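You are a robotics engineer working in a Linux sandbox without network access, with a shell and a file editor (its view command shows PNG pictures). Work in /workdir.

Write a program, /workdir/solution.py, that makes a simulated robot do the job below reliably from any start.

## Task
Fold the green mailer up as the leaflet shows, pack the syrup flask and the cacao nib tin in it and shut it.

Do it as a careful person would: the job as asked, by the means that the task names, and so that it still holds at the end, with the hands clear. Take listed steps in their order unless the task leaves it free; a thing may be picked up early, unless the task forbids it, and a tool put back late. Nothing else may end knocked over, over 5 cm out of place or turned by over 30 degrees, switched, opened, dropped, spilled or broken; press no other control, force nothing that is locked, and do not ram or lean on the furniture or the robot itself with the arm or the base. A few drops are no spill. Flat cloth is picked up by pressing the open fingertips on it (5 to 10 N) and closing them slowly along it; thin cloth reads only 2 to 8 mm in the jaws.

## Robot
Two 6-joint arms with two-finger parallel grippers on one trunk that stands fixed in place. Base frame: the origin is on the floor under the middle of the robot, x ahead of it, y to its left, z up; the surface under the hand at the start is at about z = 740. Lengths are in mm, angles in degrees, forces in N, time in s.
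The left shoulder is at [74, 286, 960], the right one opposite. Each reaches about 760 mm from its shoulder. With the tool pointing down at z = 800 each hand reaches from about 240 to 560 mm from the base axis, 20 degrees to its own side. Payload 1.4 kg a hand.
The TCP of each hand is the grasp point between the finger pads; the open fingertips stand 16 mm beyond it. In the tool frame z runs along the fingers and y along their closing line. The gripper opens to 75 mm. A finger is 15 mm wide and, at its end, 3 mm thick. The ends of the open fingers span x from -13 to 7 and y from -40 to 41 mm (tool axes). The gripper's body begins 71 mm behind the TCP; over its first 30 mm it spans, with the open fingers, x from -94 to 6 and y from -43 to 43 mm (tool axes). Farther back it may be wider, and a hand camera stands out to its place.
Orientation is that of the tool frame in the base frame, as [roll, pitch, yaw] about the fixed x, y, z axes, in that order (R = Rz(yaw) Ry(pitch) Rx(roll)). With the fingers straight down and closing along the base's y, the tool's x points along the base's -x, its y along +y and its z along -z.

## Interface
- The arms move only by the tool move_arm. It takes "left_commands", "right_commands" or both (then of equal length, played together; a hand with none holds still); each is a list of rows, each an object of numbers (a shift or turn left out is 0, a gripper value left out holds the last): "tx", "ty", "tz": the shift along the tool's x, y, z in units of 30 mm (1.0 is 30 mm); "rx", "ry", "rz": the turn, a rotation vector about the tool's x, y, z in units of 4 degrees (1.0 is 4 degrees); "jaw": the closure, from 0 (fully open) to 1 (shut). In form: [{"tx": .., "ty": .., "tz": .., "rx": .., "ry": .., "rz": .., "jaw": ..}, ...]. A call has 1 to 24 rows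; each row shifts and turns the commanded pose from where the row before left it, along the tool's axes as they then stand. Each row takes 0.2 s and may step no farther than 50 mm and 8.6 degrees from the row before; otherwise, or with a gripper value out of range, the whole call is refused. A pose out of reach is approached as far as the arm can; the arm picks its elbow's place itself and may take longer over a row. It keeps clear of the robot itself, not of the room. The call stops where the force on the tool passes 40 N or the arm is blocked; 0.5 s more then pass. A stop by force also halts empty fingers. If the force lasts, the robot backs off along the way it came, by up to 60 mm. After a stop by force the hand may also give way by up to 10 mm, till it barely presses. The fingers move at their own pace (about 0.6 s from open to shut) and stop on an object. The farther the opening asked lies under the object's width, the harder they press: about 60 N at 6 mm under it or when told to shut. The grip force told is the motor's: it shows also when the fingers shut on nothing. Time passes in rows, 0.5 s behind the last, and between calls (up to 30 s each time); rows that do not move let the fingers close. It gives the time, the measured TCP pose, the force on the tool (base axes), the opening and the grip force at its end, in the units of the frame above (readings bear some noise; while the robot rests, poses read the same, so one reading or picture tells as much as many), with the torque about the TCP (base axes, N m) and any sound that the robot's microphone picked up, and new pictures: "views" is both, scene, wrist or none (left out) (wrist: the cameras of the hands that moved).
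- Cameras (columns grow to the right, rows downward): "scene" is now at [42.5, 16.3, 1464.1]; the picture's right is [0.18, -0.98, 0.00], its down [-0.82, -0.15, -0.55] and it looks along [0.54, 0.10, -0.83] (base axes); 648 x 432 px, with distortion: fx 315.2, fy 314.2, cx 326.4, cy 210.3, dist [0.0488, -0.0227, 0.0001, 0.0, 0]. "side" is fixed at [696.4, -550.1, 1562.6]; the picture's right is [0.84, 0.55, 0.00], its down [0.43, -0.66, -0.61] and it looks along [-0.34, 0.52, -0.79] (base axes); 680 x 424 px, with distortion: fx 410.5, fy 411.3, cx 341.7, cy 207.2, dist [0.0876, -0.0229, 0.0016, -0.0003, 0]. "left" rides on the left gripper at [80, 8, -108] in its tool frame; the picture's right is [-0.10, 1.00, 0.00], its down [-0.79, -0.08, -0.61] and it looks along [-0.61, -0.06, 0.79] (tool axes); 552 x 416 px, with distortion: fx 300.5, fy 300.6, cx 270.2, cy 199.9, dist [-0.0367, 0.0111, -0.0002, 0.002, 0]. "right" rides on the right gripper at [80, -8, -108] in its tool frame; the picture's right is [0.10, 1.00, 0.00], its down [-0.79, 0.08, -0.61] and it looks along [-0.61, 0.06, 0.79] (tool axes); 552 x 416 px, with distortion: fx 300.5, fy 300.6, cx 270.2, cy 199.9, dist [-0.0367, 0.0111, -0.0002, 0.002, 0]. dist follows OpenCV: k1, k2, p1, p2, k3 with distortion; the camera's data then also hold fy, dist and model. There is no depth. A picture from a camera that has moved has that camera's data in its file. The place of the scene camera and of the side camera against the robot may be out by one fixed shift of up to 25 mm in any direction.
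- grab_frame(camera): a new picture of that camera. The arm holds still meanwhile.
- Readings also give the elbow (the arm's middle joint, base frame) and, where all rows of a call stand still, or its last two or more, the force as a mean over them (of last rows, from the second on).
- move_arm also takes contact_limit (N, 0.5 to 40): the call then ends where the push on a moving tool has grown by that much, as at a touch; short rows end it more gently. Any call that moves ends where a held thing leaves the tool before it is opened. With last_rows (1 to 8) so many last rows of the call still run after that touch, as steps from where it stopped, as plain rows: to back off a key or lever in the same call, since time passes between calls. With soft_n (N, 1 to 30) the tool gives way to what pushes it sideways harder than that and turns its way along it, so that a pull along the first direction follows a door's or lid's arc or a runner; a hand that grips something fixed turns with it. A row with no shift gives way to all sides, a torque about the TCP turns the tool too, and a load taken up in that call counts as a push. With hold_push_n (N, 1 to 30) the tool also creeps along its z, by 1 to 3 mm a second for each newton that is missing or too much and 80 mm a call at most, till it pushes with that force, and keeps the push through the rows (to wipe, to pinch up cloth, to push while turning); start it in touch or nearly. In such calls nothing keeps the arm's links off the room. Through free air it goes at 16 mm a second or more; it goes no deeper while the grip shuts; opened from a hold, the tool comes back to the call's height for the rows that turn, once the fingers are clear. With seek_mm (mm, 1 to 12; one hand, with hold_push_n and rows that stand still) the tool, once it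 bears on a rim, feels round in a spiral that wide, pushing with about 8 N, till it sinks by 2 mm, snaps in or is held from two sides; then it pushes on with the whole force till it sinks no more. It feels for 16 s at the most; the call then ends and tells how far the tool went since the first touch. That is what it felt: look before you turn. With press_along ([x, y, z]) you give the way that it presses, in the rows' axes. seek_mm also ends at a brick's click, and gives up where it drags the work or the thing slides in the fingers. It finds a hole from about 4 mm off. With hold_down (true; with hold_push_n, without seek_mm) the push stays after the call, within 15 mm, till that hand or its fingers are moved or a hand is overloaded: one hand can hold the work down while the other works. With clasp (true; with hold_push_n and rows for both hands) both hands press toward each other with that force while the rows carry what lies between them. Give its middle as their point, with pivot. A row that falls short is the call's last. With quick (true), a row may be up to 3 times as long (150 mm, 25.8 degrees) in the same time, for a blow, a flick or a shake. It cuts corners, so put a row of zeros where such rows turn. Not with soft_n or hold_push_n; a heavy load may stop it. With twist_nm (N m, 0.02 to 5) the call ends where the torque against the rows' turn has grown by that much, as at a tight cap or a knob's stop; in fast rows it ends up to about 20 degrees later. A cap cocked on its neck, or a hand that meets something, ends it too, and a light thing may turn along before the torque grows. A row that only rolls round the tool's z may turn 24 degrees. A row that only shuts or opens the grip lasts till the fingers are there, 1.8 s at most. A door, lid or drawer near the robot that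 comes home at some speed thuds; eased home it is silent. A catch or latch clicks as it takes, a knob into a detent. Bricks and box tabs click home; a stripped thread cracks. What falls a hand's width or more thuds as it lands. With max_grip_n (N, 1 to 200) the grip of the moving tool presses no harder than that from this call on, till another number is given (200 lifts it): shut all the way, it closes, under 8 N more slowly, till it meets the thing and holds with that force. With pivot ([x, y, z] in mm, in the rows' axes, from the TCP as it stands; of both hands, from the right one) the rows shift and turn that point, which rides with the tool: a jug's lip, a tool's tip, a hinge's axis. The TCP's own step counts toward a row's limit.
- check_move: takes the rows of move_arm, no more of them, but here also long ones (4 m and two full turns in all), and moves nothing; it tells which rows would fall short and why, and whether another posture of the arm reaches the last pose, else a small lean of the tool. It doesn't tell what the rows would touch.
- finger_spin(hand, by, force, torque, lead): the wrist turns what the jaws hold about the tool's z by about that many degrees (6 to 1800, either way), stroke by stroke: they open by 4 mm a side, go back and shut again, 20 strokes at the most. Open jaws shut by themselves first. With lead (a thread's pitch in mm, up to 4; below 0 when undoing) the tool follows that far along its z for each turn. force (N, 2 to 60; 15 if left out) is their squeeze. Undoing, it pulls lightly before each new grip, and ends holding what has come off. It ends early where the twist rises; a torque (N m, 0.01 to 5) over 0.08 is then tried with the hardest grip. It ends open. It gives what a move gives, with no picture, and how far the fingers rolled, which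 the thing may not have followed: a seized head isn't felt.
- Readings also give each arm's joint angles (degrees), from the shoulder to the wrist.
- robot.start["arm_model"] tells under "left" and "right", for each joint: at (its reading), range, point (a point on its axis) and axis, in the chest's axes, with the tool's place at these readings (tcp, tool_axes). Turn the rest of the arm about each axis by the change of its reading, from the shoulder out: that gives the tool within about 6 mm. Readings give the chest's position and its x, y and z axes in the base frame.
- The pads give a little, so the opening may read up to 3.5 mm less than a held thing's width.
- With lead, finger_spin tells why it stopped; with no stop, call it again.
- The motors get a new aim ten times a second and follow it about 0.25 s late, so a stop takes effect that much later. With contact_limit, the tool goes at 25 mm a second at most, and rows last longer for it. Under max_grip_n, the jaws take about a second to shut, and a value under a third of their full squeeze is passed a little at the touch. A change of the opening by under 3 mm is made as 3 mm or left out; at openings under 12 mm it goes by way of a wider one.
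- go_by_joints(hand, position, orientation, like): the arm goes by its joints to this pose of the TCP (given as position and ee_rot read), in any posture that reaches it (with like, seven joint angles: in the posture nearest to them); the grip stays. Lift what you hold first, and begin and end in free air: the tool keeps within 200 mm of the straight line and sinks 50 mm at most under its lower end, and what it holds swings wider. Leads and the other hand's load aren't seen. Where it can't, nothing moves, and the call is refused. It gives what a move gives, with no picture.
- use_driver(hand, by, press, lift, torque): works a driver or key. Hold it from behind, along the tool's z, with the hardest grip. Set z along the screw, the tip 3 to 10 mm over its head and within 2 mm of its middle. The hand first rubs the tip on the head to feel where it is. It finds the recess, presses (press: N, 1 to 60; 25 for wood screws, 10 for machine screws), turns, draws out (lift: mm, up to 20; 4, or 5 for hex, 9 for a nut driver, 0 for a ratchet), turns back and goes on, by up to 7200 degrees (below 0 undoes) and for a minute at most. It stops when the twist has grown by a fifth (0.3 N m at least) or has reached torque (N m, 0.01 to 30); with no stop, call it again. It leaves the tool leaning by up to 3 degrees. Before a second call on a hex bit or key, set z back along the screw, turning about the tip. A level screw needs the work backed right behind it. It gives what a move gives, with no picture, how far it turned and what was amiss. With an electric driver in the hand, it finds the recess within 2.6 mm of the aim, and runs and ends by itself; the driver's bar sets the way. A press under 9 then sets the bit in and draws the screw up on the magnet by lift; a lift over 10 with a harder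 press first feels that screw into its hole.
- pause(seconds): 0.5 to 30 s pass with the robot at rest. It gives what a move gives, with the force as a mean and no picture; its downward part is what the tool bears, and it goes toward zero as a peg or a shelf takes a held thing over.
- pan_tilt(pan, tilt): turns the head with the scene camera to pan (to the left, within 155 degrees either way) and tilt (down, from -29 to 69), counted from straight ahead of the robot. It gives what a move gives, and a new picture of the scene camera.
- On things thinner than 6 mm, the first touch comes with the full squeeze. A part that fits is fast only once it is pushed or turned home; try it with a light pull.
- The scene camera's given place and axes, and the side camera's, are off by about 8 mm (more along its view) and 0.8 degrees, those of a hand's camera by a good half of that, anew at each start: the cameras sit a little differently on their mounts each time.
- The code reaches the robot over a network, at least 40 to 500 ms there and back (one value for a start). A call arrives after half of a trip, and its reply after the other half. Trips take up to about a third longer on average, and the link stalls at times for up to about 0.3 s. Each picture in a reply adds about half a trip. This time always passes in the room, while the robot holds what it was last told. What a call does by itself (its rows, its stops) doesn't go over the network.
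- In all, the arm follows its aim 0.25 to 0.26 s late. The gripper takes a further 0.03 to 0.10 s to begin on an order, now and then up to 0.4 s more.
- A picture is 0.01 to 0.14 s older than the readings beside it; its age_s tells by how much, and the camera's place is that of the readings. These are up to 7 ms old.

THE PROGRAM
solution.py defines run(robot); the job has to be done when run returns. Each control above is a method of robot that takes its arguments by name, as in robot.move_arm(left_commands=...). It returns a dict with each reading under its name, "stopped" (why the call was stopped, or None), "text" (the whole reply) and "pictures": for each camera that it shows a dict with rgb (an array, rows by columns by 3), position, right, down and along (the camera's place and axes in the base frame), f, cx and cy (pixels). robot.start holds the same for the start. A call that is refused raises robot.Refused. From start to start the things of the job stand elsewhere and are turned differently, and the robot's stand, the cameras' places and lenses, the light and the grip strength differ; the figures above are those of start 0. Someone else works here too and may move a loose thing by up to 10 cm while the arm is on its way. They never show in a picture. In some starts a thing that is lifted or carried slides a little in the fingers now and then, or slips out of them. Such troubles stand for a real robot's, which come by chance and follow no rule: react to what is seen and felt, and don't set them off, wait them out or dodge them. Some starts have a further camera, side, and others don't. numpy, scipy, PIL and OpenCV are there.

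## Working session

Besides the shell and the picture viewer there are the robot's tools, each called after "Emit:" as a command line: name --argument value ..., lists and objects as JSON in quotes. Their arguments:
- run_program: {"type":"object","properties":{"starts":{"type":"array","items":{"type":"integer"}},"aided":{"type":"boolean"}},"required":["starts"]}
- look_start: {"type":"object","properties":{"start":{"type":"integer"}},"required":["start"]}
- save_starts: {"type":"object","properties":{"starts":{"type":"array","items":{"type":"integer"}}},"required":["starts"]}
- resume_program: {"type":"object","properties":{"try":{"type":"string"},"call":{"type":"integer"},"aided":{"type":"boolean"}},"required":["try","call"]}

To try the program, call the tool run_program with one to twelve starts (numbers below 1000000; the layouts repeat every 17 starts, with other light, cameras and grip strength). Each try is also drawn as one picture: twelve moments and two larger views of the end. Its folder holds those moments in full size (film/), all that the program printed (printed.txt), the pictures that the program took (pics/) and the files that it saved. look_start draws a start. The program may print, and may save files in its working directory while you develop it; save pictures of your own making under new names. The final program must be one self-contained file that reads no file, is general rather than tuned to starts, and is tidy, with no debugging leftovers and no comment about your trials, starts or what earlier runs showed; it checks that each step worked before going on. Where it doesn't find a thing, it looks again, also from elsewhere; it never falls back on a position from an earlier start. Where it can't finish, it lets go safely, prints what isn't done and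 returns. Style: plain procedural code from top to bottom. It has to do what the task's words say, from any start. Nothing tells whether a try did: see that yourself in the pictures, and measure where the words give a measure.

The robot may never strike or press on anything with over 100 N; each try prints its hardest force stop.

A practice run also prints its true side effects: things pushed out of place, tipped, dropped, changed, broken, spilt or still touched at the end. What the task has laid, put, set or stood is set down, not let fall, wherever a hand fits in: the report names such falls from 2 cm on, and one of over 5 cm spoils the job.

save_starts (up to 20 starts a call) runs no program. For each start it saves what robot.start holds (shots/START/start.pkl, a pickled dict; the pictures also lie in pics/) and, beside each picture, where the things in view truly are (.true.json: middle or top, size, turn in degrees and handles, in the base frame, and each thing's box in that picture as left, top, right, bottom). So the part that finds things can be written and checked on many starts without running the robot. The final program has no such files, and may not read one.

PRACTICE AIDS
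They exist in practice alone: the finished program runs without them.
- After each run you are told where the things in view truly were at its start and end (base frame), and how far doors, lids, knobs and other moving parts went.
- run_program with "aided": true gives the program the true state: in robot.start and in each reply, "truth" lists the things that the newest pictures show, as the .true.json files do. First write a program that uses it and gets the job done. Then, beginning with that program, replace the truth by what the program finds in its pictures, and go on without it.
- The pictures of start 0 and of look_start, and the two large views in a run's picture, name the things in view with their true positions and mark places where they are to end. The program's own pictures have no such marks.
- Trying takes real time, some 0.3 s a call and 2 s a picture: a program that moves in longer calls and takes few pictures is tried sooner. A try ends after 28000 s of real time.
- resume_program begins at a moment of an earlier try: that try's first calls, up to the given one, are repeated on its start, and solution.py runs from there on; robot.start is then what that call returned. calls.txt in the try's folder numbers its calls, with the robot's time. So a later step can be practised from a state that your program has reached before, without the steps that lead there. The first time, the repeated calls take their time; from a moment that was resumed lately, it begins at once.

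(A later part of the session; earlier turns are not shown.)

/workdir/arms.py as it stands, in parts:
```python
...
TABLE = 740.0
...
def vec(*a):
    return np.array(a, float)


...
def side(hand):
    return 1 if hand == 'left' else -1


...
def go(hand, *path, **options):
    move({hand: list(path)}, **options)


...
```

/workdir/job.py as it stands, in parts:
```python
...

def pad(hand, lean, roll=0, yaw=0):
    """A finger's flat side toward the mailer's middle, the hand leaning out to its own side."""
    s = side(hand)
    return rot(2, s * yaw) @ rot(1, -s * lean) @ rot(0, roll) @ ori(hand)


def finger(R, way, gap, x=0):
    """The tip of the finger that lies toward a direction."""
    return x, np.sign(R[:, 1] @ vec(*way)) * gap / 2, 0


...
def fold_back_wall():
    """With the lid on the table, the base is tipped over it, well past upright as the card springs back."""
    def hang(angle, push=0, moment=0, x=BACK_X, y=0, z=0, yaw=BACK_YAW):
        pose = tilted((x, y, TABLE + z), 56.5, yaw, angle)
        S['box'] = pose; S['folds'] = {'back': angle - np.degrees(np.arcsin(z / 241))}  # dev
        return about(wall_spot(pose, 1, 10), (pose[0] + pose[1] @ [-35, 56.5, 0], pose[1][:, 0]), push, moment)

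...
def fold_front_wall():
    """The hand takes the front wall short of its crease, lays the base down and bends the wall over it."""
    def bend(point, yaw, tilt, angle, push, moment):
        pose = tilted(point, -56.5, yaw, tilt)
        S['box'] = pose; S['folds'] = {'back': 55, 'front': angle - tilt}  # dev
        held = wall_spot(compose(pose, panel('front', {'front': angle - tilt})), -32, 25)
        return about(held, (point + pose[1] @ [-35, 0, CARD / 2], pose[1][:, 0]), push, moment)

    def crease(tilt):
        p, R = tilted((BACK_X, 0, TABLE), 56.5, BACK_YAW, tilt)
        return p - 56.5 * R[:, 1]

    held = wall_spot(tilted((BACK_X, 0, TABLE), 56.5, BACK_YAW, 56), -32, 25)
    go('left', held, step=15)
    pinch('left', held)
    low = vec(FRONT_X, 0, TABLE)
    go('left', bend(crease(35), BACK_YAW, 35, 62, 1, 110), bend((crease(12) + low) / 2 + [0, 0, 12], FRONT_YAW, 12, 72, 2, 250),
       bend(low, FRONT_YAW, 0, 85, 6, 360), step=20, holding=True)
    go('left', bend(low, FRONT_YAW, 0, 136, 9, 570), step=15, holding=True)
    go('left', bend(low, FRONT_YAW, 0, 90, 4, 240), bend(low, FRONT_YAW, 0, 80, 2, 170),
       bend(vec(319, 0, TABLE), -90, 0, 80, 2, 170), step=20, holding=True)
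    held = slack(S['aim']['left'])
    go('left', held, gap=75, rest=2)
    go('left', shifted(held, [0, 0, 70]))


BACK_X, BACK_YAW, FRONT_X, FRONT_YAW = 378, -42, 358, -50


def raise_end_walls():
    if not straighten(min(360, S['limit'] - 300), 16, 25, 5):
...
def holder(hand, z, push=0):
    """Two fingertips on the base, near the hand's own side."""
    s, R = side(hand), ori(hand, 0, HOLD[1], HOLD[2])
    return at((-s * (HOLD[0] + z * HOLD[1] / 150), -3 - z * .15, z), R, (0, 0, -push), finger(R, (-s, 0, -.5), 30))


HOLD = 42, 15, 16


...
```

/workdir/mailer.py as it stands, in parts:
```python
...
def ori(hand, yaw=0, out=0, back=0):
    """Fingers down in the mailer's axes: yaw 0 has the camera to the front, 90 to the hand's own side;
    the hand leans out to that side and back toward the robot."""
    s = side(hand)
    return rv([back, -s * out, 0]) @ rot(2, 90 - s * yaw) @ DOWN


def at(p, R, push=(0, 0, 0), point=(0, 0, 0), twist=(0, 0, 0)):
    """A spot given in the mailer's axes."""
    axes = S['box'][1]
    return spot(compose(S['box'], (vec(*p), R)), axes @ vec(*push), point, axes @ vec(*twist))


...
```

```bash
cd /workdir && python3 - <<'E'
s=open('job.py').read()
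s=s.replace("BACK_X, BACK_YAW, FRONT_X, FRONT_YAW = 378, -42, 358, -50\n\n\n","")
s=s.replace("def pad(hand","FOLD_X, FOLD_YAW = 380, -44\n\n\ndef pad(hand",1)
s=s.replace("BACK_X","FOLD_X").replace("BACK_YAW","FOLD_YAW").replace("FRONT_YAW","FOLD_YAW").replace("vec(FRONT_X, 0, TABLE)","vec(FOLD_X - 12, 0, TABLE)")
s=s.replace("""    go('left', bend(crease(35), FOLD_YAW, 35, 62, 1, 110), bend((crease(12) + low) / 2 + [0, 0, 12], FOLD_YAW, 12, 72, 2, 250),
       bend(low, FOLD_YAW, 0, 85, 6, 360), step=20, holding=True)""","""    go('left', bend(crease(35) + [6, 0, 0], FOLD_YAW, 35, 66, 1, 130),
       bend((crease(12) + low) / 2 + [6, 0, 12], FOLD_YAW, 12, 76, 2, 260), bend(low, FOLD_YAW, 0, 85, 6, 360),
       step=20, holding=True)""")
open('job.py','w').write(s)
E
python3 dry.py 1 3:3 2>&1 | grep fold_front | cut -c1-170; python3 dry.py 1 5:9 2>&1 | cut -c1-170
```

```text
20 t52 fold_front_wall 282 l 10 | boxl 3.6 f+1.2 front 1 | boxplate 6.2 left_lining 
21 t54 fold_front_wall 283 l 4 | boxl -0.4 f+1.1 front 0 | boxplate 6.2 left_lining 
22 t57 fold_front_wall 285 l 10 | plate 3.3 cam  l 3 | boxl -0.4 f-1.2 front 9 | far -613
23 t59 fold_front_wall 288 l 7 | boxl -0.4 f-1.1 front 6 | far -613
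24 t63 fold_front_wall 289 l 15 | boxl -0.4 f+1.2 front 14
3 t11 sweep_ear 351 l 19 | boxl 2.1 f+1.1 left_back_ear 18
== 5 fold_ears left True t35 calls 12 [368.   5. -90.]
15 t46 sweep_ear 351 r 19 | boxr 1.5 f-1.1 right_back_ear 18
20 t60 sweep_ear 353 r 11 | boxl 2.4 body left_front_ear 10
22 t65 sweep_ear 355 r 11 | boxl 2.3 body left_front_ear 10
== 6 fold_ears right True t71 calls 24 [368.   5. -90.]
32 t90 raise_door 390 r 5 | boxr -11.4 f-1.2 right_lining 4
33 t94 raise_door 391 r 13 | hands 0.7 body f+1.0 12 | cmd 4.9 j5 f+1.2 12 | boxr 1.0 f+1.2 right_lining 12
== 7 crease_right_wall True t102 calls 36 [368.   5. -90.]
41 t115 draw_wall 417 l 6 | boxl -0.9 f-1.1 left_back_ear 5
42 t117 draw_wall 419 l 6 | boxl 1.7 f-1.1 left_back_ear 5
45 t123 draw_wall 417 l 5 | boxl -0.7 f+1.1 left_front_ear 4
46 t124 draw_wall 419 l 4 | boxl 1.7 f+1.1 left_front_ear 3 | boxr 3.3 body right_front_ear 3
47 t126 draw_wall 421 l 6 | boxr 2.3 body right_front_ear 5
48 t127 close_end_walls 432 l 1 | boxr 2.3 body right_front_ear 0
49 t128 close_end_walls 433 l 1 | boxr 2.3 body right_front_ear 0
50 t130 close_end_walls 434 l 6 | boxl -1.1 f-1.1 left_back_ear 5 | boxr 2.3 body right_front_ear 0
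51 t131 close_end_walls 436 l 2 | boxl 1.0 f-1.1 left_back_ear 1 | boxr -2.5 f-1.3 right_wing 1
52 t133 close_end_walls 437 l 3 | boxl 0.2 f+1.1 left_front_ear 2 | boxr -2.5 f-1.3 right_wing 0
53 t135 unhold 331 r 8 | boxl 0.2 f+1.1 left_front_ear 1 | boxr -1.7 f-1.3 right_wing 1
54 t137 close_right_wall 524 r 7 | boxl 0.2 f+1.1 left_front_ear 0
55 t139 roll_wall 499 r 6 | boxl 0.2 f+1.1 left_front_ear 0
56 t142 wrap 457 r 10 | boxl 0.2 f+1.1 left_front_ear 9
57 t144 wrap 459 r 3 | boxl 0.2 f+1.1 left_front_ear 2
58 t146 wrap 461 r 8 | boxl 0.2 f+1.1 left_front_ear 7 | boxr 3.6 f-1.1 right_wall 7
59 t148 wrap 463 r 8 | boxl 0.2 f+1.1 left_front_ear 7 | boxr 1.4 f-1.3 right_wall 7
60 t149 wrap 464 r 1 | boxl 0.2 f+1.1 left_front_ear 0 | boxr 1.4 f-1.3 right_wall 0
61 t151 wrap 467 r 6 | boxl 0.2 f+1.1 left_front_ear 5 | boxr -1.9 f+1.2 right_lining 5
62 t153 lock 477 r 6 | boxl 0.2 f+1.1 left_front_ear 0 | boxr -1.9 f+1.2 right_lining 0
63 t155 lock 479 r 5 | boxl 0.2 f+1.1 left_front_ear 0 | boxr -1.9 f+1.2 right_lining 0
64 t157 lock 479 r 5 | boxl 0.2 f+1.1 left_front_ear 0 | boxr -1.9 f+1.2 right_lining 0
65 t159 lock 479 r 5 | boxl 0.2 f+1.1 left_front_ear 0 | boxr -1.9 f+1.2 right_lining 0
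66 t161 lock 480 r 5 | boxl 0.2 f+1.1 left_front_ear 0
67 t164 lock 481 r 11 | boxl 0.2 f+1.1 left_front_ear 0
68 t166 lock 485 r 9 | boxl 0.2 f+1.1 left_front_ear 0
69 t170 lock 486 r 14 | boxl 0.2 f+1.1 left_front_ear 1 | boxr 0.2 f-1.1 right_top 13
70 t174 lock 487 r 15 | boxl 0.2 f+1.1 left_front_ear 0 | boxr 0.9 f-1.1 right_top 0
71 t176 close_right_wall 527 l 7 | ik 7 l [ 14  33 127   4  47 110] 6 | boxl 0.2 f+1.1 left_front_ear 0
72 t179 close_right_wall 528 l 10 | ik 8 l [ 13  25 126  12  44 109] 1
== 8 close_right_wall True t181 calls 73 [368.   5. -90.]
75 t186 close_left_wall 536 r 4 | boxr -3.9 f+1.1 right_lining 0
76 t187 close_left_wall 537 r 2 | boxr -3.9 f+1.1 right_lining 0
77 t189 scoop 205 l 7 | boxr -3.9 f+1.1 right_lining 0
78 t191 scoop 206 l 3 | boxr -3.9 f+1.1 right_lining 0
79 t193 scoop 208 l 9 | boxr -3.9 f+1.1 right_lining 0
80 t196 scoop 210 l 9 | boxr -3.9 f+1.1 right_lining 0
81 t199 scoop 212 l 10 | boxr -3.9 f+1.1 right_lining 1
82 t201 raise_door 390 l 5 | boxl -11.4 f+1.2 left_lining 4 | boxr -3.9 f+1.1 right_lining 4
83 t203 raise_door 391 l 9 | boxr -3.9 f+1.1 right_lining 8
84 t206 close_left_wall 542 l 10 | boxr -3.9 f+1.1 right_lining 9
85 t208 roll_wall 499 l 6 | boxr -3.9 f+1.1 right_lining 0
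86 t211 wrap 457 l 10 | boxr -3.9 f+1.1 right_lining 9
87 t212 wrap 459 l 3 | boxr -3.9 f+1.1 right_lining 2
88 t215 wrap 461 l 8 | hands 9.1 j5 j5 7 | boxl 3.6 f+1.1 left_wall 7 | boxr -3.9 f+1.1 right_lining 7
89 t217 wrap 463 l 8 | hands 12.4 j5 j5 1 | boxl 1.4 f+1.2 left_wall 7 | boxr -3.9 f+1.1 right_lining 7
90 t218 wrap 464 l 1 | hands 23.7 j5 j5 0 | boxl 1.4 f+1.2 left_wall 0 | boxr -3.9 f+1.1 right_lining 0
91 t220 wrap 467 l 6 | boxl -1.9 f-1.2 left_lining 5 | boxr -3.9 f+1.1 right_lining 5
92 t222 lock 477 l 6 | boxl -1.9 f-1.2 left_lining 0 | boxr -3.9 f+1.1 right_lining 0
93 t224 lock 479 l 5 | boxl -1.9 f-1.2 left_lining 0 | boxr -3.9 f+1.1 right_lining 0
94 t226 lock 479 l 5 | boxl -1.9 f-1.2 left_lining 0 | boxr -3.9 f+1.1 right_lining 0
95 t227 lock 479 l 5 | boxl -1.9 f-1.2 left_lining 0 | boxr -3.9 f+1.1 right_lining 0
96 t229 lock 480 l 5 | boxr -3.9 f+1.1 right_lining 0
97 t232 lock 481 l 11 | boxr -3.9 f+1.1 right_lining 0
98 t235 lock 485 l 9 | boxr -3.9 f+1.1 right_lining 0
99 t238 lock 486 l 14 | boxl 0.2 f+1.1 left_top 13 | boxr -3.9 f+1.1 right_lining 1
100 t242 lock 487 l 15 | boxl 0.9 f+1.1 left_top 0 | boxr -3.9 f+1.1 right_lining 0
== 9 close_left_wall True t248 calls 103 [368.   5. -90.]
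The mailer is folded, packed and shut.
```

```bash
cd /workdir && python3 - <<'E'
s=open('job.py').read()
s=s.replace('''    s, R = side(hand), ori(hand, 0, HOLD[1], HOLD[2])
    return at((-s * (HOLD[0] + z * HOLD[1] / 150), -3 - z * .15, z), R, (0, 0, -push), finger(R, (-s, 0, -.5), 30))


HOLD = 42, 15, 16
''','''    x, out, back = (46, 18, 6) if hand == 'left' else (38, 12, 18)
    s, R = side(hand), ori(hand, 0, out, back)
    return at((-s * (x + z * out / 150), -3 - z * back / 110, z), R, (0, 0, -push), finger(R, (-s, 0, -.5), 30))
''')
open('job.py','w').write(s)
E
grep -n "def hold" -A4 old/e1[4-8].py | cut -c1-220 | head -30; python3 dry.py 1 5:8 2>&1 | cut -c1-170 | head -24;  python3 dry.py 1 10:14 2>&1 | cut -c1-170
```

```text
old/e14.py:2:def holder(b,x=25,lean=22):
old/e14.py-3-    s=side(b); Rb=ori(b,90,lean,8)
old/e14.py-4-    return lambda z,F=0,N=0: at((-s*x-s*z*.15,6,z),Rb,(s*N,0,-F))
old/e14.py:5:def hold(b,**k):
old/e14.py-6-    H=holder(b,**k); go(gap=46,**{b:[H(130),H(40)]}); go('hold',step=15,**{b:[H(9),H(5,20)]})
old/e14.py-7-def unhold(b,**k):
old/e14.py-8-    H=holder(b,**k); go(**{b:[H(8),H(130)]})
old/e14.py-9-def sweep(a,t):
--
old/e15.py:2:def holder(b,x=25,lean=22):
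old/e15.py-3-    s=side(b); Rb=ori(b,90,lean,12)
old/e15.py-4-    return lambda z,F=0,N=0: at((-s*x-s*z*.15,13-z*.15,z),Rb,(s*N,0,-F))
old/e15.py:5:def hold(b,**k):
old/e15.py-6-    H=holder(b,**k); go(gap=40,**{b:[H(130),H(40)]}); go('hold',step=15,**{b:[H(9),H(5,20)]})
old/e15.py-7-def unhold(b,**k):
old/e15.py-8-    H=holder(b,**k); go(**{b:[H(8),H(130)]})
old/e15.py-9-def sweep(a,t):
--
old/e16.py:2:def holder(b,x,lean,back=18):
old/e16.py-3-    s=side(b); Rb=ori(b,0,lean,back)
old/e16.py-4-    return lambda z,F=0,N=0: at((-s*x-s*z*lean/150,-3-z*.15,z),Rb,(s*N,0,-F),finger(Rb,(-s,0,-.5),30))
old/e16.py:5:def hold(b,*k):
old/e16.py-6-    H=holder(b,*k); go(gap=30,**{b:[H(130),H(40)]}); go('hold',step=15,**{b:[H(8),H(3,18)]})
old/e16.py-7-def unhold(b,*k):
old/e16.py-8-    H=holder(b,*k); go(**{b:[H(8),H(130)]})
old/e16.py-9-def ear_spot(a,t,e,f,F):
3 t11 sweep_ear 349 l 19 | boxl 2.1 f+1.1 left_back_ear 18
== 5 fold_ears left True t35 calls 12 [368.   5. -90.]
14 t41 hold 323 l 9 | boxl -1.7 f+1.4 left_back_ear 8
15 t46 sweep_ear 349 r 19 | boxl -1.7 f+1.4 left_back_ear 0 | boxr 1.5 f-1.1 right_back_ear 18
16 t49 sweep_ear 351 r 11 | boxl -2.6 f+1.4 left_back_ear 10
17 t51 sweep_ear 352 r 6 | boxl -2.2 f+1.3 left_back_ear 5
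18 t54 sweep_ear 353 r 11 | boxl -2.7 f+1.4 left_back_ear 10
19 t57 sweep_ear 349 r 9 | boxl -1.7 f+1.4 left_back_ear 8
20 t60 sweep_ear 351 r 11 | boxl -1.7 f+1.4 left_back_ear 10
21 t62 sweep_ear 352 r 6 | boxl -1.7 f+1.4 left_back_ear 5
22 t65 sweep_ear 353 r 11 | boxl -1.7 f+1.4 left_back_ear 10
== 6 fold_ears right True t70 calls 24 [368.   5. -90.]
26 t76 hold 323 l 9 | boxl -1.7 f+1.4 left_back_ear 8
27 t79 scoop 205 r 7 | boxl -1.7 f+1.4 left_back_ear 0
28 t80 scoop 206 r 3 | boxl -1.7 f+1.4 left_back_ear 0
29 t83 scoop 208 r 9 | boxl -1.7 f+1.4 left_back_ear 0
30 t85 scoop 210 r 9 | boxl -1.7 f+1.4 left_back_ear 0
31 t88 scoop 212 r 10 | boxl -1.7 f+1.4 left_back_ear 1
32 t90 raise_door 388 r 5 | boxl -1.7 f+1.4 left_back_ear 4 | boxr -11.4 f-1.2 right_lining 4
33 t93 raise_door 389 r 13 | hands 8.9 body f+1.0 12 | boxl -1.7 f+1.4 left_back_ear 12 | boxr 1.0 f+1.2 right_lining 12
34 t97 crease_right_wall 398 r 14 | boxl -1.7 f+1.4 left_back_ear 13
== 7 crease_right_wall True t102 calls 36 [368.   5. -90.]
41 t115 draw_wall 415 l 6 | boxl -0.9 f-1.1 left_back_ear 5
42 t117 draw_wall 417 l 6 | boxl 1.7 f-1.1 left_back_ear 5
9 t21 pack 602 l 5 | boxl -2.6 j5 tuck 4
10 t22 pack 603 l 3 | boxl -5.0 j5 tuck 2
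11 t24 pack 604 l 4 | boxl -5.0 j5 tuck 0
== 10 pack syrup flask True t30 calls 13 [368.   0. -90.]
21 t48 pack 602 r 4 | boxr -1.1 j5 tuck 3
22 t49 pack 603 r 3 | boxr -5.8 j5 tuck 2
23 t51 pack 604 r 4 | boxr -5.8 j5 tuck 0
== 11 pack cacao nib tin True t57 calls 25 [368.   0. -90.]
28 t65 crease_wings 625 lr 3 | boxl -0.4 f-1.1 left_wing 0 | boxr -0.4 f+1.1 right_wing 0
29 t69 crease_wings 631 lr 18 | boxl -0.4 f-1.1 left_wing 17 | boxr -0.4 f+1.1 right_wing 17
30 t74 crease_wings 631 lr 19 | hands 11.9 body j5 18 | cmd 7.3 body j5 18 | boxl -0.4 f+1.1 left_wing 18 | boxr -0.4 f-1.1 right_wing 18
31 t76 crease_wings 631 lr 10 | boxl -0.4 f+1.1 left_wing 9 | boxr -0.4 f+1.1 right_wing 9
37 t90 squeeze_wings 652 lr 14 | boxl -4.4 f-1.1 left_wing 13 | boxr -4.4 f+1.1 right_wing 13
== 12 fold_wings True t97 calls 40 [385.   0. -90.]
41 t101 crease_tuck 681 r 15 | ik 5 r [ 25  34  47  82  64 -61] 14
42 t103 crease_tuck 682 r 4 | ik 9 r [ 26  33  51  78  65 -60] 0
43 t104 crease_tuck 683 r 4 | boxr -0.4 f+1.1 tuck 0
44 t108 crease_tuck 684 r 14 | boxr -52.2 body tuck 13
45 t111 crease_tuck 686 r 10 | boxr -0.4 f+1.1 tuck 9
== 13 crease_tuck True t114 calls 47 [385.   0. -90.]
54 t127 shut_lid 707 r 3 | boxr 1.9 f+1.1 lid 2
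55 t128 shut_lid 707 r 2 | boxr -1.2 f+1.1 tuck 0
== 14 shut_lid True t140 calls 61 [385.   0. -90.]
The mailer is folded, packed and shut.
```

```bash
cd /workdir && for v in "46, 18, 10" "46, 18, 13" "44, 20, 11"; do sed -i "s/x, out, back = ([0-9, ]*) if/x, out, back = ($v) if/" job.py; echo "## $v"; P="(360,0,-90)" python3 dry.py 1 6:7 2>&1 | cut -c1-170 | grep -v "sweep_ear 349\|scoop"; done; sed -n '/^def pack/,/^def main/p;' old/e18.py | cut -c1-250; grep -n "pack\|def put\|inside" old/e18.py | cut -c1-250
```

```text
## 46, 18, 10
2 t6 hold 323 l 9 | boxl 0.3 f+1.4 left_back_ear 8
4 t14 sweep_ear 351 r 11 | boxl -1.1 f+1.3 left_back_ear 10
5 t16 sweep_ear 352 r 6 | boxl -0.2 f+1.4 left_back_ear 5
6 t19 sweep_ear 353 r 11 | boxl -1.3 f+1.3 left_back_ear 10
8 t24 sweep_ear 351 r 11 | boxl 0.3 f+1.4 left_back_ear 10
9 t26 sweep_ear 352 r 6 | boxl 0.3 f+1.4 left_back_ear 5
10 t29 sweep_ear 353 r 11 | boxl 0.3 f+1.4 left_back_ear 10
== 6 fold_ears right True t35 calls 12 [360.   0. -90.]
14 t41 hold 323 l 9 | boxl 0.3 f+1.4 left_back_ear 8
20 t54 raise_door 388 r 5 | boxl 0.3 f+1.4 left_back_ear 4 | boxr -11.4 f-1.2 right_lining 4
21 t58 raise_door 389 r 12 | hands 9.2 f-1.4 f+1.0 11 | boxl 0.3 f+1.4 left_back_ear 11 | boxr 1.0 f+1.2 right_lining 11
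22 t61 crease_right_wall 398 r 14 | boxl 0.3 f+1.4 left_back_ear 13
== 7 crease_right_wall True t66 calls 24 [360.   0. -90.]
The mailer is folded, packed and shut.
## 46, 18, 13
2 t6 hold 323 l 10 | boxl 1.7 f+1.4 left_back_ear 9
4 t14 sweep_ear 351 r 11 | boxl 1.2 f+1.3 left_back_ear 10
5 t16 sweep_ear 352 r 6 | boxl 1.6 f+1.3 left_back_ear 5
6 t19 sweep_ear 353 r 11 | boxl 0.9 f+1.3 left_back_ear 10
8 t24 sweep_ear 351 r 11 | boxl 1.7 f+1.4 left_back_ear 10
9 t26 sweep_ear 352 r 6 | boxl 1.7 f+1.4 left_back_ear 5
10 t29 sweep_ear 353 r 11 | boxl 1.7 f+1.4 left_back_ear 10
== 6 fold_ears right True t35 calls 12 [360.   0. -90.]
14 t41 hold 323 l 10 | boxl 1.7 f+1.4 left_back_ear 9
20 t55 raise_door 388 r 5 | boxl 1.7 f+1.4 left_back_ear 4 | boxr -11.4 f-1.2 right_lining 4
21 t58 raise_door 389 r 12 | hands 9.2 f-1.4 f+1.0 11 | boxl 1.7 f+1.4 left_back_ear 11 | boxr 1.0 f+1.2 right_lining 11
22 t62 crease_right_wall 398 r 14 | boxl 1.7 f+1.4 left_back_ear 13
== 7 crease_right_wall True t67 calls 24 [360.   0. -90.]
The mailer is folded, packed and shut.
## 44, 20, 11
2 t6 hold 323 l 10 | boxl -0.4 f+1.4 left_back_ear 9
4 t14 sweep_ear 351 r 11 | boxl -1.8 f+1.3 left_back_ear 10
5 t16 sweep_ear 352 r 6 | boxl -0.9 f+1.4 left_back_ear 5
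6 t19 sweep_ear 353 r 11 | boxl -1.9 f+1.3 left_back_ear 10
8 t24 sweep_ear 351 r 11 | boxl -0.4 f+1.4 left_back_ear 10
9 t26 sweep_ear 352 r 6 | boxl -0.4 f+1.4 left_back_ear 5
10 t29 sweep_ear 353 r 11 | boxl -0.4 f+1.4 left_back_ear 10
== 6 fold_ears right True t35 calls 12 [360.   0. -90.]
14 t41 hold 323 l 10 | boxl -0.4 f+1.4 left_back_ear 9
20 t55 raise_door 388 r 5 | boxl -0.4 f+1.4 left_back_ear 4 | boxr -11.4 f-1.2 right_lining 4
21 t58 raise_door 389 r 12 | hands 9.9 f-1.4 f+1.0 11 | boxl -0.4 f+1.4 left_back_ear 11 | boxr 1.0 f+1.2 right_lining 11
22 t62 crease_right_wall 398 r 14 | boxl -0.4 f+1.4 left_back_ear 13
== 7 crease_right_wall True t67 calls 24 [360.   0. -90.]
The mailer is folded, packed and shut.
def pack(a,name,guess,floor):
    x,y,yaw=thing(name,guess); s=-side(a); lean=15
    q=lambda R:ik(a,(vec(x,y,750),R))
    R=min([rot(2,yaw+k)@ori(a,90,lean) for k in (0,180)],key=lambda R:abs(q(R)[0][5]+50)+1000*(q(R)[1]<8))
    P=lambda z,F=0: spot((vec(x,y,TABLE+z),R),(0,0,-F)); log(name,R[:,1],yaw)
    go(gap=75,**{a:swing(a,P(110))+[P(40)]}); near('at',a,P(8),step=15,tol=2); g=S['aim'][a]
    go('grip',gap=0,max_grip_n=25,rest=5,**{a:g}); z=here(a).p[2]-TABLE
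    Q=lambda h,F=0,x=0: at((s*x,6-h*.14,z+floor+h+3),ori(a,90,lean,8),(0,0,-F))
    go(**{a:P(110)}); go('carry',**{a:swing(a,Q(110-floor,0,100))+[Q(100-floor)]}); near('over',a,Q(15),tol=2,step=20); snap('side',a)
    bias=S['aim'][a].p-Q(15).p; g=Q(-1,2); g=g._replace(p=g.p+bias)
    go('down',step=8,**{a:g}); go('let',gap=60,rest=3,**{a:g._replace(push=np.zeros(6))})
    go('up',**{a:[Q(100-floor),Q(130-floor,0,215)]}); snap('scene'); log([(t['name'],t['centre'],t['yaw']) for t in S['reply'].get('truth',[]) if t['name']==name])
def both(f): return {h:f(h) for h in HANDS}
def wall_angle(): return (not dry() and ang('bw')) or 85
def wings():
    B=wall_angle()
    def P(h,w,L=36,lean=52):
        s=-side(h); n=('r' if s>0 else 'l')+'lw'; up=L-36
        G=(vec(s*(82+L),125.6+58+up*.7,CARD/2),rot(0,-90)@ori(h,90,lean))
        p,R=compose(panel(n,{'bw':B,n:w}),G); return at(p,R)
    go(gap=50,**both(lambda h:swing(h,P(h,0,90)))); go('wing',step=20,**both(lambda h:P(h,0))); snap('side')
    go('pinch',gap=0,max_grip_n=200,rest=2,**both(lambda h:P(h,0)))
    F(rlw=78,llw=78); go('turn',step=15,**both(lambda h:[P(h,w) for w in (26,52,78)])); snap('side','scene'); log(angles())
    F(rlw=38,llw=38); go('back',step=15,**both(lambda h:[P(h,w) for w in (58,38)]))
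    go('open',gap=30,rest=1,**both(lambda h:P(h,38))); go(**both(lambda h:P(h,38,85))); snap('scene'); log(angles()); mark('wings1')
    def Q(h,x,gap,N=0,front=30):
        s=-side(h); R=rot(0,-90)@ori(h,90,65); p,R=compose(panel('l',{'bw':B}),(vec(s*x,125.6+62,front),R))
        return at(p,R,(-s*N,0,0),finger(R,(0,-1,0),gap))
    go(gap=46,**both(lambda h:Q(h,165,46,0,22))); go('in',step=15,**both(lambda h:Q(h,122,46,0,24)))
    F(rlw=128,llw=128); go('push',step=12,**both(lambda h:[Q(h,85,46,4,36),Q(h,52,46,4,36)])); snap('side','scene'); log(angles())
    F(rlw=172,llw=172); go('squeeze',step=4,gap=0,gradual=True,rest=2,**both(lambda h:Q(h,48,6,0,5))); snap('side','scene'); log(angles())
    F(rlw=93,llw=93); go('open',step=8,gap=54,gradual=True,**both(lambda h:Q(h,62,54,0,40))); go(**both(lambda h:Q(h,150,54,0,40))); snap('scene'); log(angles()); mark('wings2')
def lid(a):
    b=other(a); s=-side(a); B=wall_angle()
    def P(l,t,out=0,D=0,M=0):
        f=dict(bw=B,l=l,tf=t); F(**f); G=(vec(s*(48+out),235.3+34+out*.8,CARD/2),rot(0,-90)@ori(a,90,50))
        p,R=compose(panel('tf',f),G); return at(p,R,-D*panel('l',f)[1][:,1],twist=(M,0,0))
    go(gap=50,**{a:swing(a,P(0,0,70))}); go('tuck',step=20,**{a:P(0,0)}); go('pinch',gap=0,rest=2,**{a:P(0,0)}); snap('side')
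    go('fold',step=15,**{a:[P(2,25,0,4,300),P(4,55,0,4,340),P(4,80,0,4,340)]}); snap('side','scene'); log(angles())
    go('back',step=15,**{a:[P(2,60,0,3,150),P(0,40)]}); go('open',gap=40,rest=1,**{a:P(0,40)}); go(**{a:P(0,40,50)}); snap('scene'); log(angles()); mark('tuck1')
    def T(l,t,beta,gap,push=(0,0,0),off=0):
        f=dict(bw=B,l=l,tf=t); F(**f); R=ori(a,90,40,beta)
        return at(on('tf',f,(s*20,235.3+44,-off)),R,push,finger(R,(0,-1,0),gap,5))
    go(gap=64,**{a:[T(0,40,10,64,off=40)._replace(p=T(0,40,10,64).p+[0,-s*30,55]),T(0,40,5,64,off=12)]})
    near('down',a,[T(0,45,5,64,(0,-.5,-1)),T(4,75,0,64,(0,-.5,-7)),T(8,108,-10,64,(0,1,-8))],step=10,tol=3); snap('side','scene'); log(angles()); mark('tuck2')
    go('wedge',step=8,gap=50,gradual=True,**{a:T(15,112,-14,50,(0,1,-7))}); snap('side','scene'); log(angles())
    go('lower',step=12,**{a:[T(35,112,-5,50,(0,1,-6)),T(55,112,12,50,(0,1,-6))]}); snap('side','scene'); log(angles()); mark('above')
    near('in',a,T(72,110,25,50,(0,1,-6)),step=8,tol=3); snap('side','scene'); log(angles()); mark('in')
    def L(l,gap,D=5):
        f=dict(bw=B,l=l,tf=95); F(**f); R=ori(a,90,40,6)
        return at(on('l',f,(s*20,235.3-40,0)),R,(0,0,-D),finger(R,(0,1,0),gap,5))
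    go('let',step=6,gap=75,gradual=True,**{a:L(76,75)}); snap('side','scene'); log(angles())
    go('press',step=8,**{a:[L(88,75),L(97,75,13)]}); snap('side','scene'); log(angles())
    g=L(97,75,0); go('off',**{a:[g,g._replace(p=g.p+[0,0,70])]})
def tab(a):
    w=a[0]; f=A(w+'ow',w+'wt',w+'iw')
    if dry() or None in f: return f
    r=np.radians(np.cumsum(f)); L=[69.1,6.7,69.7]; return f,'x %.1f z %.1f'%(93.2+np.cos(r)@L,1.4+np.sin(r)@L)
def K(a,z,T=0,lean=0,N=0): s=-side(a); return at((s*90,-8,z),rot(0,19)@pad(a,lean),(s*N,0,-T))
def slide(a,z,lean):
    g=S['aim'][a]._replace(push=vec(0,0,-18,0,0,0)); go('down',step=8,**{a:g}); log('   ',tab(a))
    for n in (13,9,6):
        go('ease %d'%n,gap=0,max_grip_n=n,rest=4,**{a:g}); log('   ',tab(a),S['reply'][a+'_grasp_force'])
        if not dry() and (ang(a[0]+'wt') or 0)>76: break
    return dry() or (ang(a[0]+'wt') or 0)>73
def main(robot):
32:def pack(a,name,guess,floor):
109:    pack(b,'syrup flask',(363,335,62),CARD); pack(a,'cacao nib tin',(369,-333,85),CARD+22); true_box((368,8,-90)); mark('packed')
```

```bash
cd /workdir && cat old/e19.py old/e20.py | cut -c1-260
```

```text
def sounds(): return [l for l in S['reply']['text'].split('\n') if not l.startswith(('t:','left','right','chest','head'))]
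def seat(a,F_=24):
    s=-side(a); R=ori(a,-86,47); P=lambda z,F=0: at((s*66,-3,z),R,(0,0,-F),(-5,0,0))
    go(gap=0,**{a:[P(100)]}); go('seat',step=8,rest=1,**{a:[P(78),P(72,F_)]}); go('seated',**{a:[P(76),P(100)]})
def scoop(a):
    s=-side(a); gap=40
    def P(R,x,z,N=0,T=0,gap=40): return at((s*x,-5,z),R,(-s*N,0,T),finger(R,(s,0,-.5),gap,5))
    R1=pad(a,12,5,10); R2=pad(a,30,5,10); R3=pad(a,55,5,10)
    go(gap=gap,**{a:[at((s*200,0,90),ori(a,-60,35)),P(R1,245,60)]})
    go('down',step=20,**{a:[P(R1,243,14),P(R1,243,0,0,-2.5)]}); z0=local(here(a))[0][2]
    go('lift',step=4,**{a:[P(R1,236,z0,2,-2.5),P(R1,236,z0,3.5,-2.5),P(R1,236,z0,3,0),P(R1,235,z0+16,3,1)]})
    go('off',step=12,**{a:[P(R1,235,z0+16),P(R1,250,z0+18),P(R2,246,z0+10),P(R2,244,z0+1,0,-2.5)]})
    go('scoop',step=6,**{a:[P(R2,236,z0+1,3.5,-2.5),P(R3,235,z0+2,3.5,-2),P(R3,215,z0+2,2.5,-1)]})
def wrap(a):
    b=other(a); s=-side(a); w='r' if s>0 else 'l'; n=(w+'ow',w+'wt',w+'iw')
    def G(*f): S['folds'].update(zip(n,f)); F(**{w+'fe':90,w+'be':90})
    G(85,0,0); go('w1',step=15,gap=58,gradual=True,**{a:[W(a,66,170,40),W(a,62,125,50,1)]})
    G(90,45,10); near('w2',a,W(a,52,99,54,2.5,1.5),step=12,mask=(1,0,1))
    G(90,97,25); go('w4',step=12,**{a:[W(a,25,98,56,2,3),W(a,0,98,55,0,4)]}); snap('side')
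    G(90,90,68); go('w6',step=6,gap=35,gradual=True,**{a:[W(a,0,97,35,0,4,46),W(a,0,96,13,0,3,35)]}); near('w7',a,W(a,0,96,13,0,1,35),mask=(0,1,1),tries=2); log('   ',tab(a))
    g=S['aim'][a]; g=g._replace(p=g.p+S['box'][1]@[-s*5,0,0],point=np.zeros(3),push=np.zeros(6))
    G(90,90,90); go('w8',gap=0,gradual=True,step=4,max_grip_n=200,rest=4,**{a:g}); log('   ',tab(a))
    for k in range(2):
        if S['reply'][a+'_opening']>10: go('again',gap=0,rest=6,**{a:g}); log('   ',tab(a))
def thing(name,guess):
    if dry(): return guess
    snap('scene'); t=[t for t in S['reply']['truth'] if t['name']==name]
    return (*t[0]['centre'][:2],t[0]['yaw']) if t else guess
def swing(h,goal,n=6):
    a,b=[ik(h,(g.p-g.R@g.point,g.R))[0] for g in (S['aim'][h],goal)]
    return [spot((p,R)) for p,R in zip(*chain(h,np.linspace(a,b,n+1)[1:-1])[:2])]+[goal]
def pack(a,name,guess,floor):
    x,y,yaw=thing(name,guess); s=-side(a); lean=15
    q=lambda R:ik(a,(vec(x,y,750),R))
    R=min([rot(2,yaw+k)@ori(a,90,lean) for k in (0,180)],key=lambda R:abs(q(R)[0][5]+50)+1000*(q(R)[1]<8))
    P=lambda z,F=0: spot((vec(x,y,TABLE+z),R),(0,0,-F)); log(name,R[:,1],yaw)
    go(gap=75,**{a:swing(a,P(110))+[P(40)]}); near('at',a,P(8),step=15,tol=2); g=S['aim'][a]
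    go('grip',gap=0,max_grip_n=25,rest=5,**{a:g}); z=here(a).p[2]-TABLE
    Q=lambda h,F=0,x=0: at((s*x,6-h*.14,z+floor+h+3),ori(a,90,lean,8),(0,0,-F))
    go(**{a:P(110)}); go('carry',**{a:swing(a,Q(110-floor,0,100))+[Q(100-floor)]}); near('over',a,Q(15),tol=2,step=20); snap('side',a)
    bias=S['aim'][a].p-Q(15).p; g=Q(-1,2); g=g._replace(p=g.p+bias)
    go('down',step=8,**{a:g}); go('let',gap=60,rest=3,**{a:g._replace(push=np.zeros(6))})
    go('up',**{a:[Q(100-floor),Q(130-floor,0,215)]}); snap('scene'); log([(t['name'],t['centre'],t['yaw']) for t in S['reply'].get('truth',[]) if t['name']==name])
def both(f): return {h:f(h) for h in HANDS}
def wall_angle(): return (not dry() and ang('bw')) or 85
def wings():
    B=90
    def P(h,w,L=36,lean=52):
        s=-side(h); n=('r' if s>0 else 'l')+'lw'; up=L-36
        G=(vec(s*(82+L),125.6+58+up*.7,CARD/2),rot(0,-90)@ori(h,90,lean))
        p,R=compose(panel(n,{'bw':B,n:w}),G); return at(p,R)
    go(gap=50,**both(lambda h:swing(h,P(h,0,90)))); go('wing',step=20,**both(lambda h:P(h,0)))
    go('pinch',gap=0,max_grip_n=200,rest=2,**both(lambda h:P(h,0))); S['box']=box_frame((385,0,-90))
    def turn(*W): F(llw=W[-1][0],rlw=W[-1][1]); go('turn',step=15,left=[P('left',w[0]) for w in W],right=[P('right',w[1]) for w in W])
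    turn((25,25),(50,45),(82,45),(116,45)); turn((85,52),(60,60),(60,88),(60,116)); turn((60,88),(60,60))
    go('open',gap=30,rest=1,**both(lambda h:P(h,60))); go(**both(lambda h:P(h,60,80))); snap('scene'); log(angles()); mark('wings1')
    def Q(h,x,front,gap,N=0):
        s=-side(h); R=rot(0,-90)@ori(h,90,65); p,R=compose(panel('l',{'bw':B}),(vec(s*x,125.6+62,front),R))
        return at(p,R,(-s*N,0,0),finger(R,(0,-1,0),gap))
    go(gap=54,**both(lambda h:[Q(h,165,70,54),Q(h,150,38,54)])); go('in',step=15,**both(lambda h:Q(h,112,38,54)))
    F(rlw=100,llw=100); go('push',step=8,**both(lambda h:[Q(h,96,41,54,2),Q(h,74,42,54,4)])); snap('side','scene'); log(angles())
    F(rlw=172,llw=172); go('squeeze',step=5,gap=0,gradual=True,rest=2,**both(lambda h:[Q(h,54,33,40,3),Q(h,45,21,24,1.5),Q(h,41,5,6)])); snap('side','scene'); log(angles())
    F(rlw=93,llw=93); go('open',step=10,gap=54,gradual=True,**both(lambda h:[Q(h,48,25,28),Q(h,80,42,54)])); go(**both(lambda h:Q(h,150,40,54))); snap('scene'); log(angles()); mark('wings2')
def lid(a):
    b=other(a); s=-side(a); B=90
    def P(l,t,out=0,D=0,M=0):
        f=dict(bw=B,l=l,tf=t); F(**f); G=(vec(s*(48+out*.6),235.3+34+out,CARD/2),rot(0,-90)@ori(a,90,32))
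        p,R=compose(panel('tf',f),G); return at(p,R,(0,M/170,-D),twist=(M,0,0))
    go(gap=50,**{a:swing(a,P(0,0,55))}); go('tuck',step=20,**{a:P(0,0)}); go('pinch',gap=0,rest=2,**{a:P(0,0)})
    go('fold',step=15,**{a:[P(2,25,0,6,300),P(1,55,0,7,340),P(0,79,0,6,340)]}); snap('side','scene'); log(angles())
    go('back',step=15,**{a:[P(2,60,0,3,150),P(0,37)]}); go('open',gap=40,rest=1,**{a:P(0,37)}); go(**{a:P(0,37,45)}); true_box((385,0,-90)); log(angles()); mark('tuck1')
    def T(l,t,beta,gap,push=(0,0,0),off=0):
        f=dict(bw=B,l=l,tf=t); F(**f); R=ori(a,90,42,beta)
        return at(on('tf',f,(s*20,235.3+44,-off)),R,push,finger(R,(0,-1,0),gap,5))
    go(gap=64,**{a:[T(0,37,10,64,off=40)._replace(p=T(0,37,10,64).p+[0,-s*30,55]),T(0,37,5,64,off=12)]})
    near('down',a,[T(0,42,5,64,(0,-.5,-1)),T(4,75,0,64,(0,-.5,-7)),T(8,108,-8,64,(0,1,-8))],step=10,tol=3); snap('side','scene'); log(angles()); mark('tuck2')
    go('wedge',step=8,gap=50,gradual=True,**{a:T(15,112,-12,50,(0,1,-7))}); snap('side','scene'); log(angles())
    go('lower',step=12,**{a:[T(35,112,-5,50,(0,1,-6)),T(52,112,10,50,(0,1,-6))]}); snap('side','scene'); log(angles()); mark('above')
    near('in',a,T(70,110,25,50,(0,1,-6)),step=8,tol=3); snap('side','scene'); log(angles()); mark('in')
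    def L(l,gap,D=5):
        f=dict(bw=B,l=l,tf=95); F(**f); R=ori(a,90,42,6)
        return at(on('l',f,(s*20,235.3-40,0)),R,(0,0,-D),finger(R,(0,1,0),gap,5))
    go('let',step=6,gap=75,gradual=True,**{a:L(74,75)}); snap('side','scene'); log(angles())
    go('press',step=8,**{a:[L(85,75),L(92,75,13)]}); snap('side','scene'); log(angles())
    g=L(92,75,0); go('off',**{a:[g,g._replace(p=g.p+[0,0,70])]})
def main(robot):
    restore(robot,ST); S['folds'].update(fw=90,bw=90); a='right'; b='left'; true_box((368,5,-90))
    wings(); true_box((385,0,-90)); go(left=swing(b,park(b))); lid(a)
    go(right=park(a)); snap('side','scene'); log(angles())
def sounds(): return [l for l in S['reply']['text'].split('\n') if not l.startswith(('t:','left','right','chest','head'))]
def seat(a,F_=24):
    s=-side(a); R=ori(a,-86,47); P=lambda z,F=0: at((s*66,-3,z),R,(0,0,-F),(-5,0,0))
    go(gap=0,**{a:[P(100)]}); go('seat',step=8,rest=1,**{a:[P(78),P(72,F_)]}); go('seated',**{a:[P(76),P(100)]})
def scoop(a):
    s=-side(a); gap=40
    def P(R,x,z,N=0,T=0,gap=40): return at((s*x,-5,z),R,(-s*N,0,T),finger(R,(s,0,-.5),gap,5))
    R1=pad(a,12,5,10); R2=pad(a,30,5,10); R3=pad(a,55,5,10)
    go(gap=gap,**{a:[at((s*200,0,90),ori(a,-60,35)),P(R1,245,60)]})
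    go('down',step=20,**{a:[P(R1,243,14),P(R1,243,0,0,-2.5)]}); z0=local(here(a))[0][2]
    go('lift',step=4,**{a:[P(R1,236,z0,2,-2.5),P(R1,236,z0,3.5,-2.5),P(R1,236,z0,3,0),P(R1,235,z0+16,3,1)]})
    go('off',step=12,**{a:[P(R1,235,z0+16),P(R1,250,z0+18),P(R2,246,z0+10),P(R2,244,z0+1,0,-2.5)]})
    go('scoop',step=6,**{a:[P(R2,236,z0+1,3.5,-2.5),P(R3,235,z0+2,3.5,-2),P(R3,215,z0+2,2.5,-1)]})
def wrap(a):
    b=other(a); s=-side(a); w='r' if s>0 else 'l'; n=(w+'ow',w+'wt',w+'iw')
    def G(*f): S['folds'].update(zip(n,f)); F(**{w+'fe':90,w+'be':90})
    G(85,0,0); go('w1',step=15,gap=58,gradual=True,**{a:[W(a,66,170,40),W(a,62,125,50,1)]})
    G(90,45,10); near('w2',a,W(a,52,99,54,2.5,1.5),step=12,mask=(1,0,1))
    G(90,97,25); go('w4',step=12,**{a:[W(a,25,98,56,2,3),W(a,0,98,55,0,4)]}); snap('side')
    G(90,90,68); go('w6',step=6,gap=35,gradual=True,**{a:[W(a,0,97,35,0,4,46),W(a,0,96,13,0,3,35)]}); near('w7',a,W(a,0,96,13,0,1,35),mask=(0,1,1),tries=2); log('   ',tab(a))
    g=S['aim'][a]; g=g._replace(p=g.p+S['box'][1]@[-s*5,0,0],point=np.zeros(3),push=np.zeros(6))
    G(90,90,90); go('w8',gap=0,gradual=True,step=4,max_grip_n=200,rest=4,**{a:g}); log('   ',tab(a))
    for k in range(2):
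        if S['reply'][a+'_opening']>10: go('again',gap=0,rest=6,**{a:g}); log('   ',tab(a))
def thing(name,guess):
    if dry(): return guess
    snap('scene'); t=[t for t in S['reply']['truth'] if t['name']==name]
    return (*t[0]['centre'][:2],t[0]['yaw']) if t else guess
def swing(h,goal,n=6):
    a,b=[ik(h,(g.p-g.R@g.point,g.R))[0] for g in (S['aim'][h],goal)]
    return [spot((p,R)) for p,R in zip(*chain(h,np.linspace(a,b,n+1)[1:-1])[:2])]+[goal]
def pack(a,name,guess,floor):
    x,y,yaw=thing(name,guess); s=-side(a); lean=15
    q=lambda R:ik(a,(vec(x,y,750),R))
    R=min([rot(2,yaw+k)@ori(a,90,lean) for k in (0,180)],key=lambda R:abs(q(R)[0][5]+50)+1000*(q(R)[1]<8))
    P=lambda z,F=0: spot((vec(x,y,TABLE+z),R),(0,0,-F)); log(name,R[:,1],yaw)
    go(gap=75,**{a:swing(a,P(110))+[P(40)]}); near('at',a,P(8),step=15,tol=2); g=S['aim'][a]
    go('grip',gap=0,max_grip_n=25,rest=5,**{a:g}); z=here(a).p[2]-TABLE
    Q=lambda h,F=0,x=0: at((s*x,6-h*.14,z+floor+h+3),ori(a,90,lean,8),(0,0,-F))
    go(**{a:P(110)}); go('carry',**{a:swing(a,Q(110-floor,0,100))+[Q(100-floor)]}); near('over',a,Q(15),tol=2,step=20); snap('side',a)
    bias=S['aim'][a].p-Q(15).p; g=Q(-1,2); g=g._replace(p=g.p+bias)
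    go('down',step=8,**{a:g}); go('let',gap=60,rest=3,**{a:g._replace(push=np.zeros(6))})
    go('up',**{a:[Q(100-floor),Q(130-floor,0,215)]}); snap('scene'); log([(t['name'],t['centre'],t['yaw']) for t in S['reply'].get('truth',[]) if t['name']==name])
def both(f): return {h:f(h) for h in HANDS}
def wall_angle(): return (not dry() and ang('bw')) or 85
def wings():
    B=90
    def P(h,w,L=36,lean=52):
        s=-side(h); n=('r' if s>0 else 'l')+'lw'; up=L-36
        G=(vec(s*(82+L),125.6+58+up*.7,CARD/2),rot(0,-90)@ori(h,90,lean))
        p,R=compose(panel(n,{'bw':B,n:w}),G); return at(p,R)
    go(gap=50,**both(lambda h:swing(h,P(h,0,90)))); go('wing',step=20,**both(lambda h:P(h,0)))
    go('pinch',gap=0,max_grip_n=200,rest=2,**both(lambda h:P(h,0))); S['box']=box_frame((385,0,-90))
    def turn(*W): F(llw=W[-1][0],rlw=W[-1][1]); go('turn',step=15,left=[P('left',w[0]) for w in W],right=[P('right',w[1]) for w in W])
    turn((25,25),(50,45),(82,45),(116,45)); turn((85,52),(60,60),(60,88),(60,116)); turn((60,88),(60,60))
    go('open',gap=30,rest=1,**both(lambda h:P(h,60))); go(**both(lambda h:P(h,60,80))); snap('scene'); log(angles()); mark('wings1')
    def Q(h,x,front,gap,N=0):
        s=-side(h); R=rot(0,-90)@ori(h,90,65); p,R=compose(panel('l',{'bw':B}),(vec(s*x,125.6+62,front),R))
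        return at(p,R,(-s*N,0,0),finger(R,(0,-1,0),gap))
    go(gap=54,**both(lambda h:[Q(h,165,70,54),Q(h,150,38,54)])); go('in',step=15,**both(lambda h:Q(h,112,38,54)))
    F(rlw=100,llw=100); go('push',step=8,**both(lambda h:[Q(h,96,41,54,2),Q(h,74,42,54,4)])); 
    F(rlw=172,llw=172); go('squeeze',step=5,gap=0,gradual=True,rest=2,**both(lambda h:[Q(h,54,33,40,3),Q(h,45,21,24,1.5),Q(h,41,5,6)]))
    F(rlw=93,llw=93); go('open',step=10,gap=54,gradual=True,**both(lambda h:[Q(h,48,25,28),Q(h,80,42,54)])); go(**both(lambda h:Q(h,150,40,54))); snap('scene'); log(angles()); mark('wings2')
def look(): snap('left'); log(angles())
def lid(a):
    b=other(a); s=-side(a); B=90
    def P(tilt,t,out=0,H=0,D=0,M=0):
        f=dict(bw=B,l=tilt/10,tf=t); F(**f); G=(vec(s*(40+out*.5),235.3+34+out,CARD/2),rot(0,-90)@ori(a,90,28)); Q=rot(0,-tilt); e=vec(0,58,0)
        p,R=compose((e-Q@e,Q),compose(panel('tf',f),G)); return at(p,R,(0,H,-D),twist=(M,0,0))
    go(gap=50,**{a:swing(a,P(0,0,55))}); go('tuck',step=20,**{a:P(0,0)}); go('pinch',gap=0,rest=2,**{a:P(0,0)})
    go('fold',step=15,**{a:[P(12,20,0,.2,5,90),P(25,60,0,-.6,4.5,200),P(35,95,0,-.6,4.5,290),P(42,119,0,-1,4.5,350)]}); look()
    go('back',step=15,**{a:[P(32,95,0,-1,3,200),P(15,72,0,-.3,3,80),P(0,58,0,0,2)]}); go('open',gap=40,rest=1,**{a:P(0,58)}); go(**{a:P(0,58,45)}); true_box((385,0,-90)); look(); mark('tuck1')
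    def T(l,t,beta,gap,H=0,D=0,off=0,lean=55,r=44):
        f=dict(bw=B,l=l,tf=t); F(**f); R=rot(0,beta)@ori(a,90,lean)
        return at(on('tf',f,(-s*3,235.3+r,-off)),R,(0,H,-D),finger(R,(0,-1,0),gap,5))
    g=T(0,60,-20,68,r=50); g=g._replace(p=g.p+[0,0,14])
    go(gap=68,**{a:[T(2,57,10,68)._replace(p=g.p+S['box'][1]@[s*45,-20,35]),g._replace(p=g.p+S['box'][1]@[s*10,0,15]),g]}); show('over',a); look()
    go('down1',step=8,**{a:[T(1,62,-22,68,-.3,.8,r=50),T(7,88,-24,68,.4,2.4)]}); look()
    near('down2',a,T(7,111,-26,68,.8,3.8,r=42),step=8,mask=(0,0,1),tol=2.5); look(); mark('tuck2')
    near('wedge',a,T(8,113,-26,47,0,3,r=42),step=8,gap=47,gradual=True,rest=1,mask=(0,0,1),tol=2.5); look()
    track('lower',a,[T(l,114,l-35,47,-1.2,3,lean=55-l/4,r=42) for l in (20,32,44,54,63)],step=10,each=look); mark('in')
    g=S['aim'][a]; Rb=S['box'][1]; q=here(a); p0=local((q.p+q.R@(vec(*finger(Rb.T@g.R,(0,1,0),47,5))-g.point),g.R))[0]; log('rear',p0)
    def L(gap,beta,dy,dz,D):
        R=rot(0,beta)@ori(a,90,42); return at(p0+[0,dy,dz],R,(0,-.8,-D),finger(R,(0,1,0),gap,5))
    F(l=70,tf=103); track('let',a,[L(53,14,-1,-3,4.5)],step=6,gap=53,gradual=True); track('let',a,[L(66,-8,-3,-8,4.5)],step=6,gap=66,gradual=True); look()
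    F(l=91,tf=90); go('press',step=8,**{a:[L(66,-12,-7,71-p0[2]+8,5),L(66,-12,-8,71-p0[2]-2,12)]}); look()
    go('off',**{a:[L(66,-12,-8,71-p0[2]+5,0),L(66,-5,-8,60,0)]}); look()
def main(robot):
    restore(robot,ST); S['folds'].update(fw=90,bw=90); a='right'; b='left'; true_box((368,5,-90))
    wings(); true_box((385,0,-90)); go(gap=75,left=swing(b,at((-190,10,130),ori(b,90,45)))); lid(a)
    go(right=park(a),left=park(b)); snap('side','scene'); log(angles())
```

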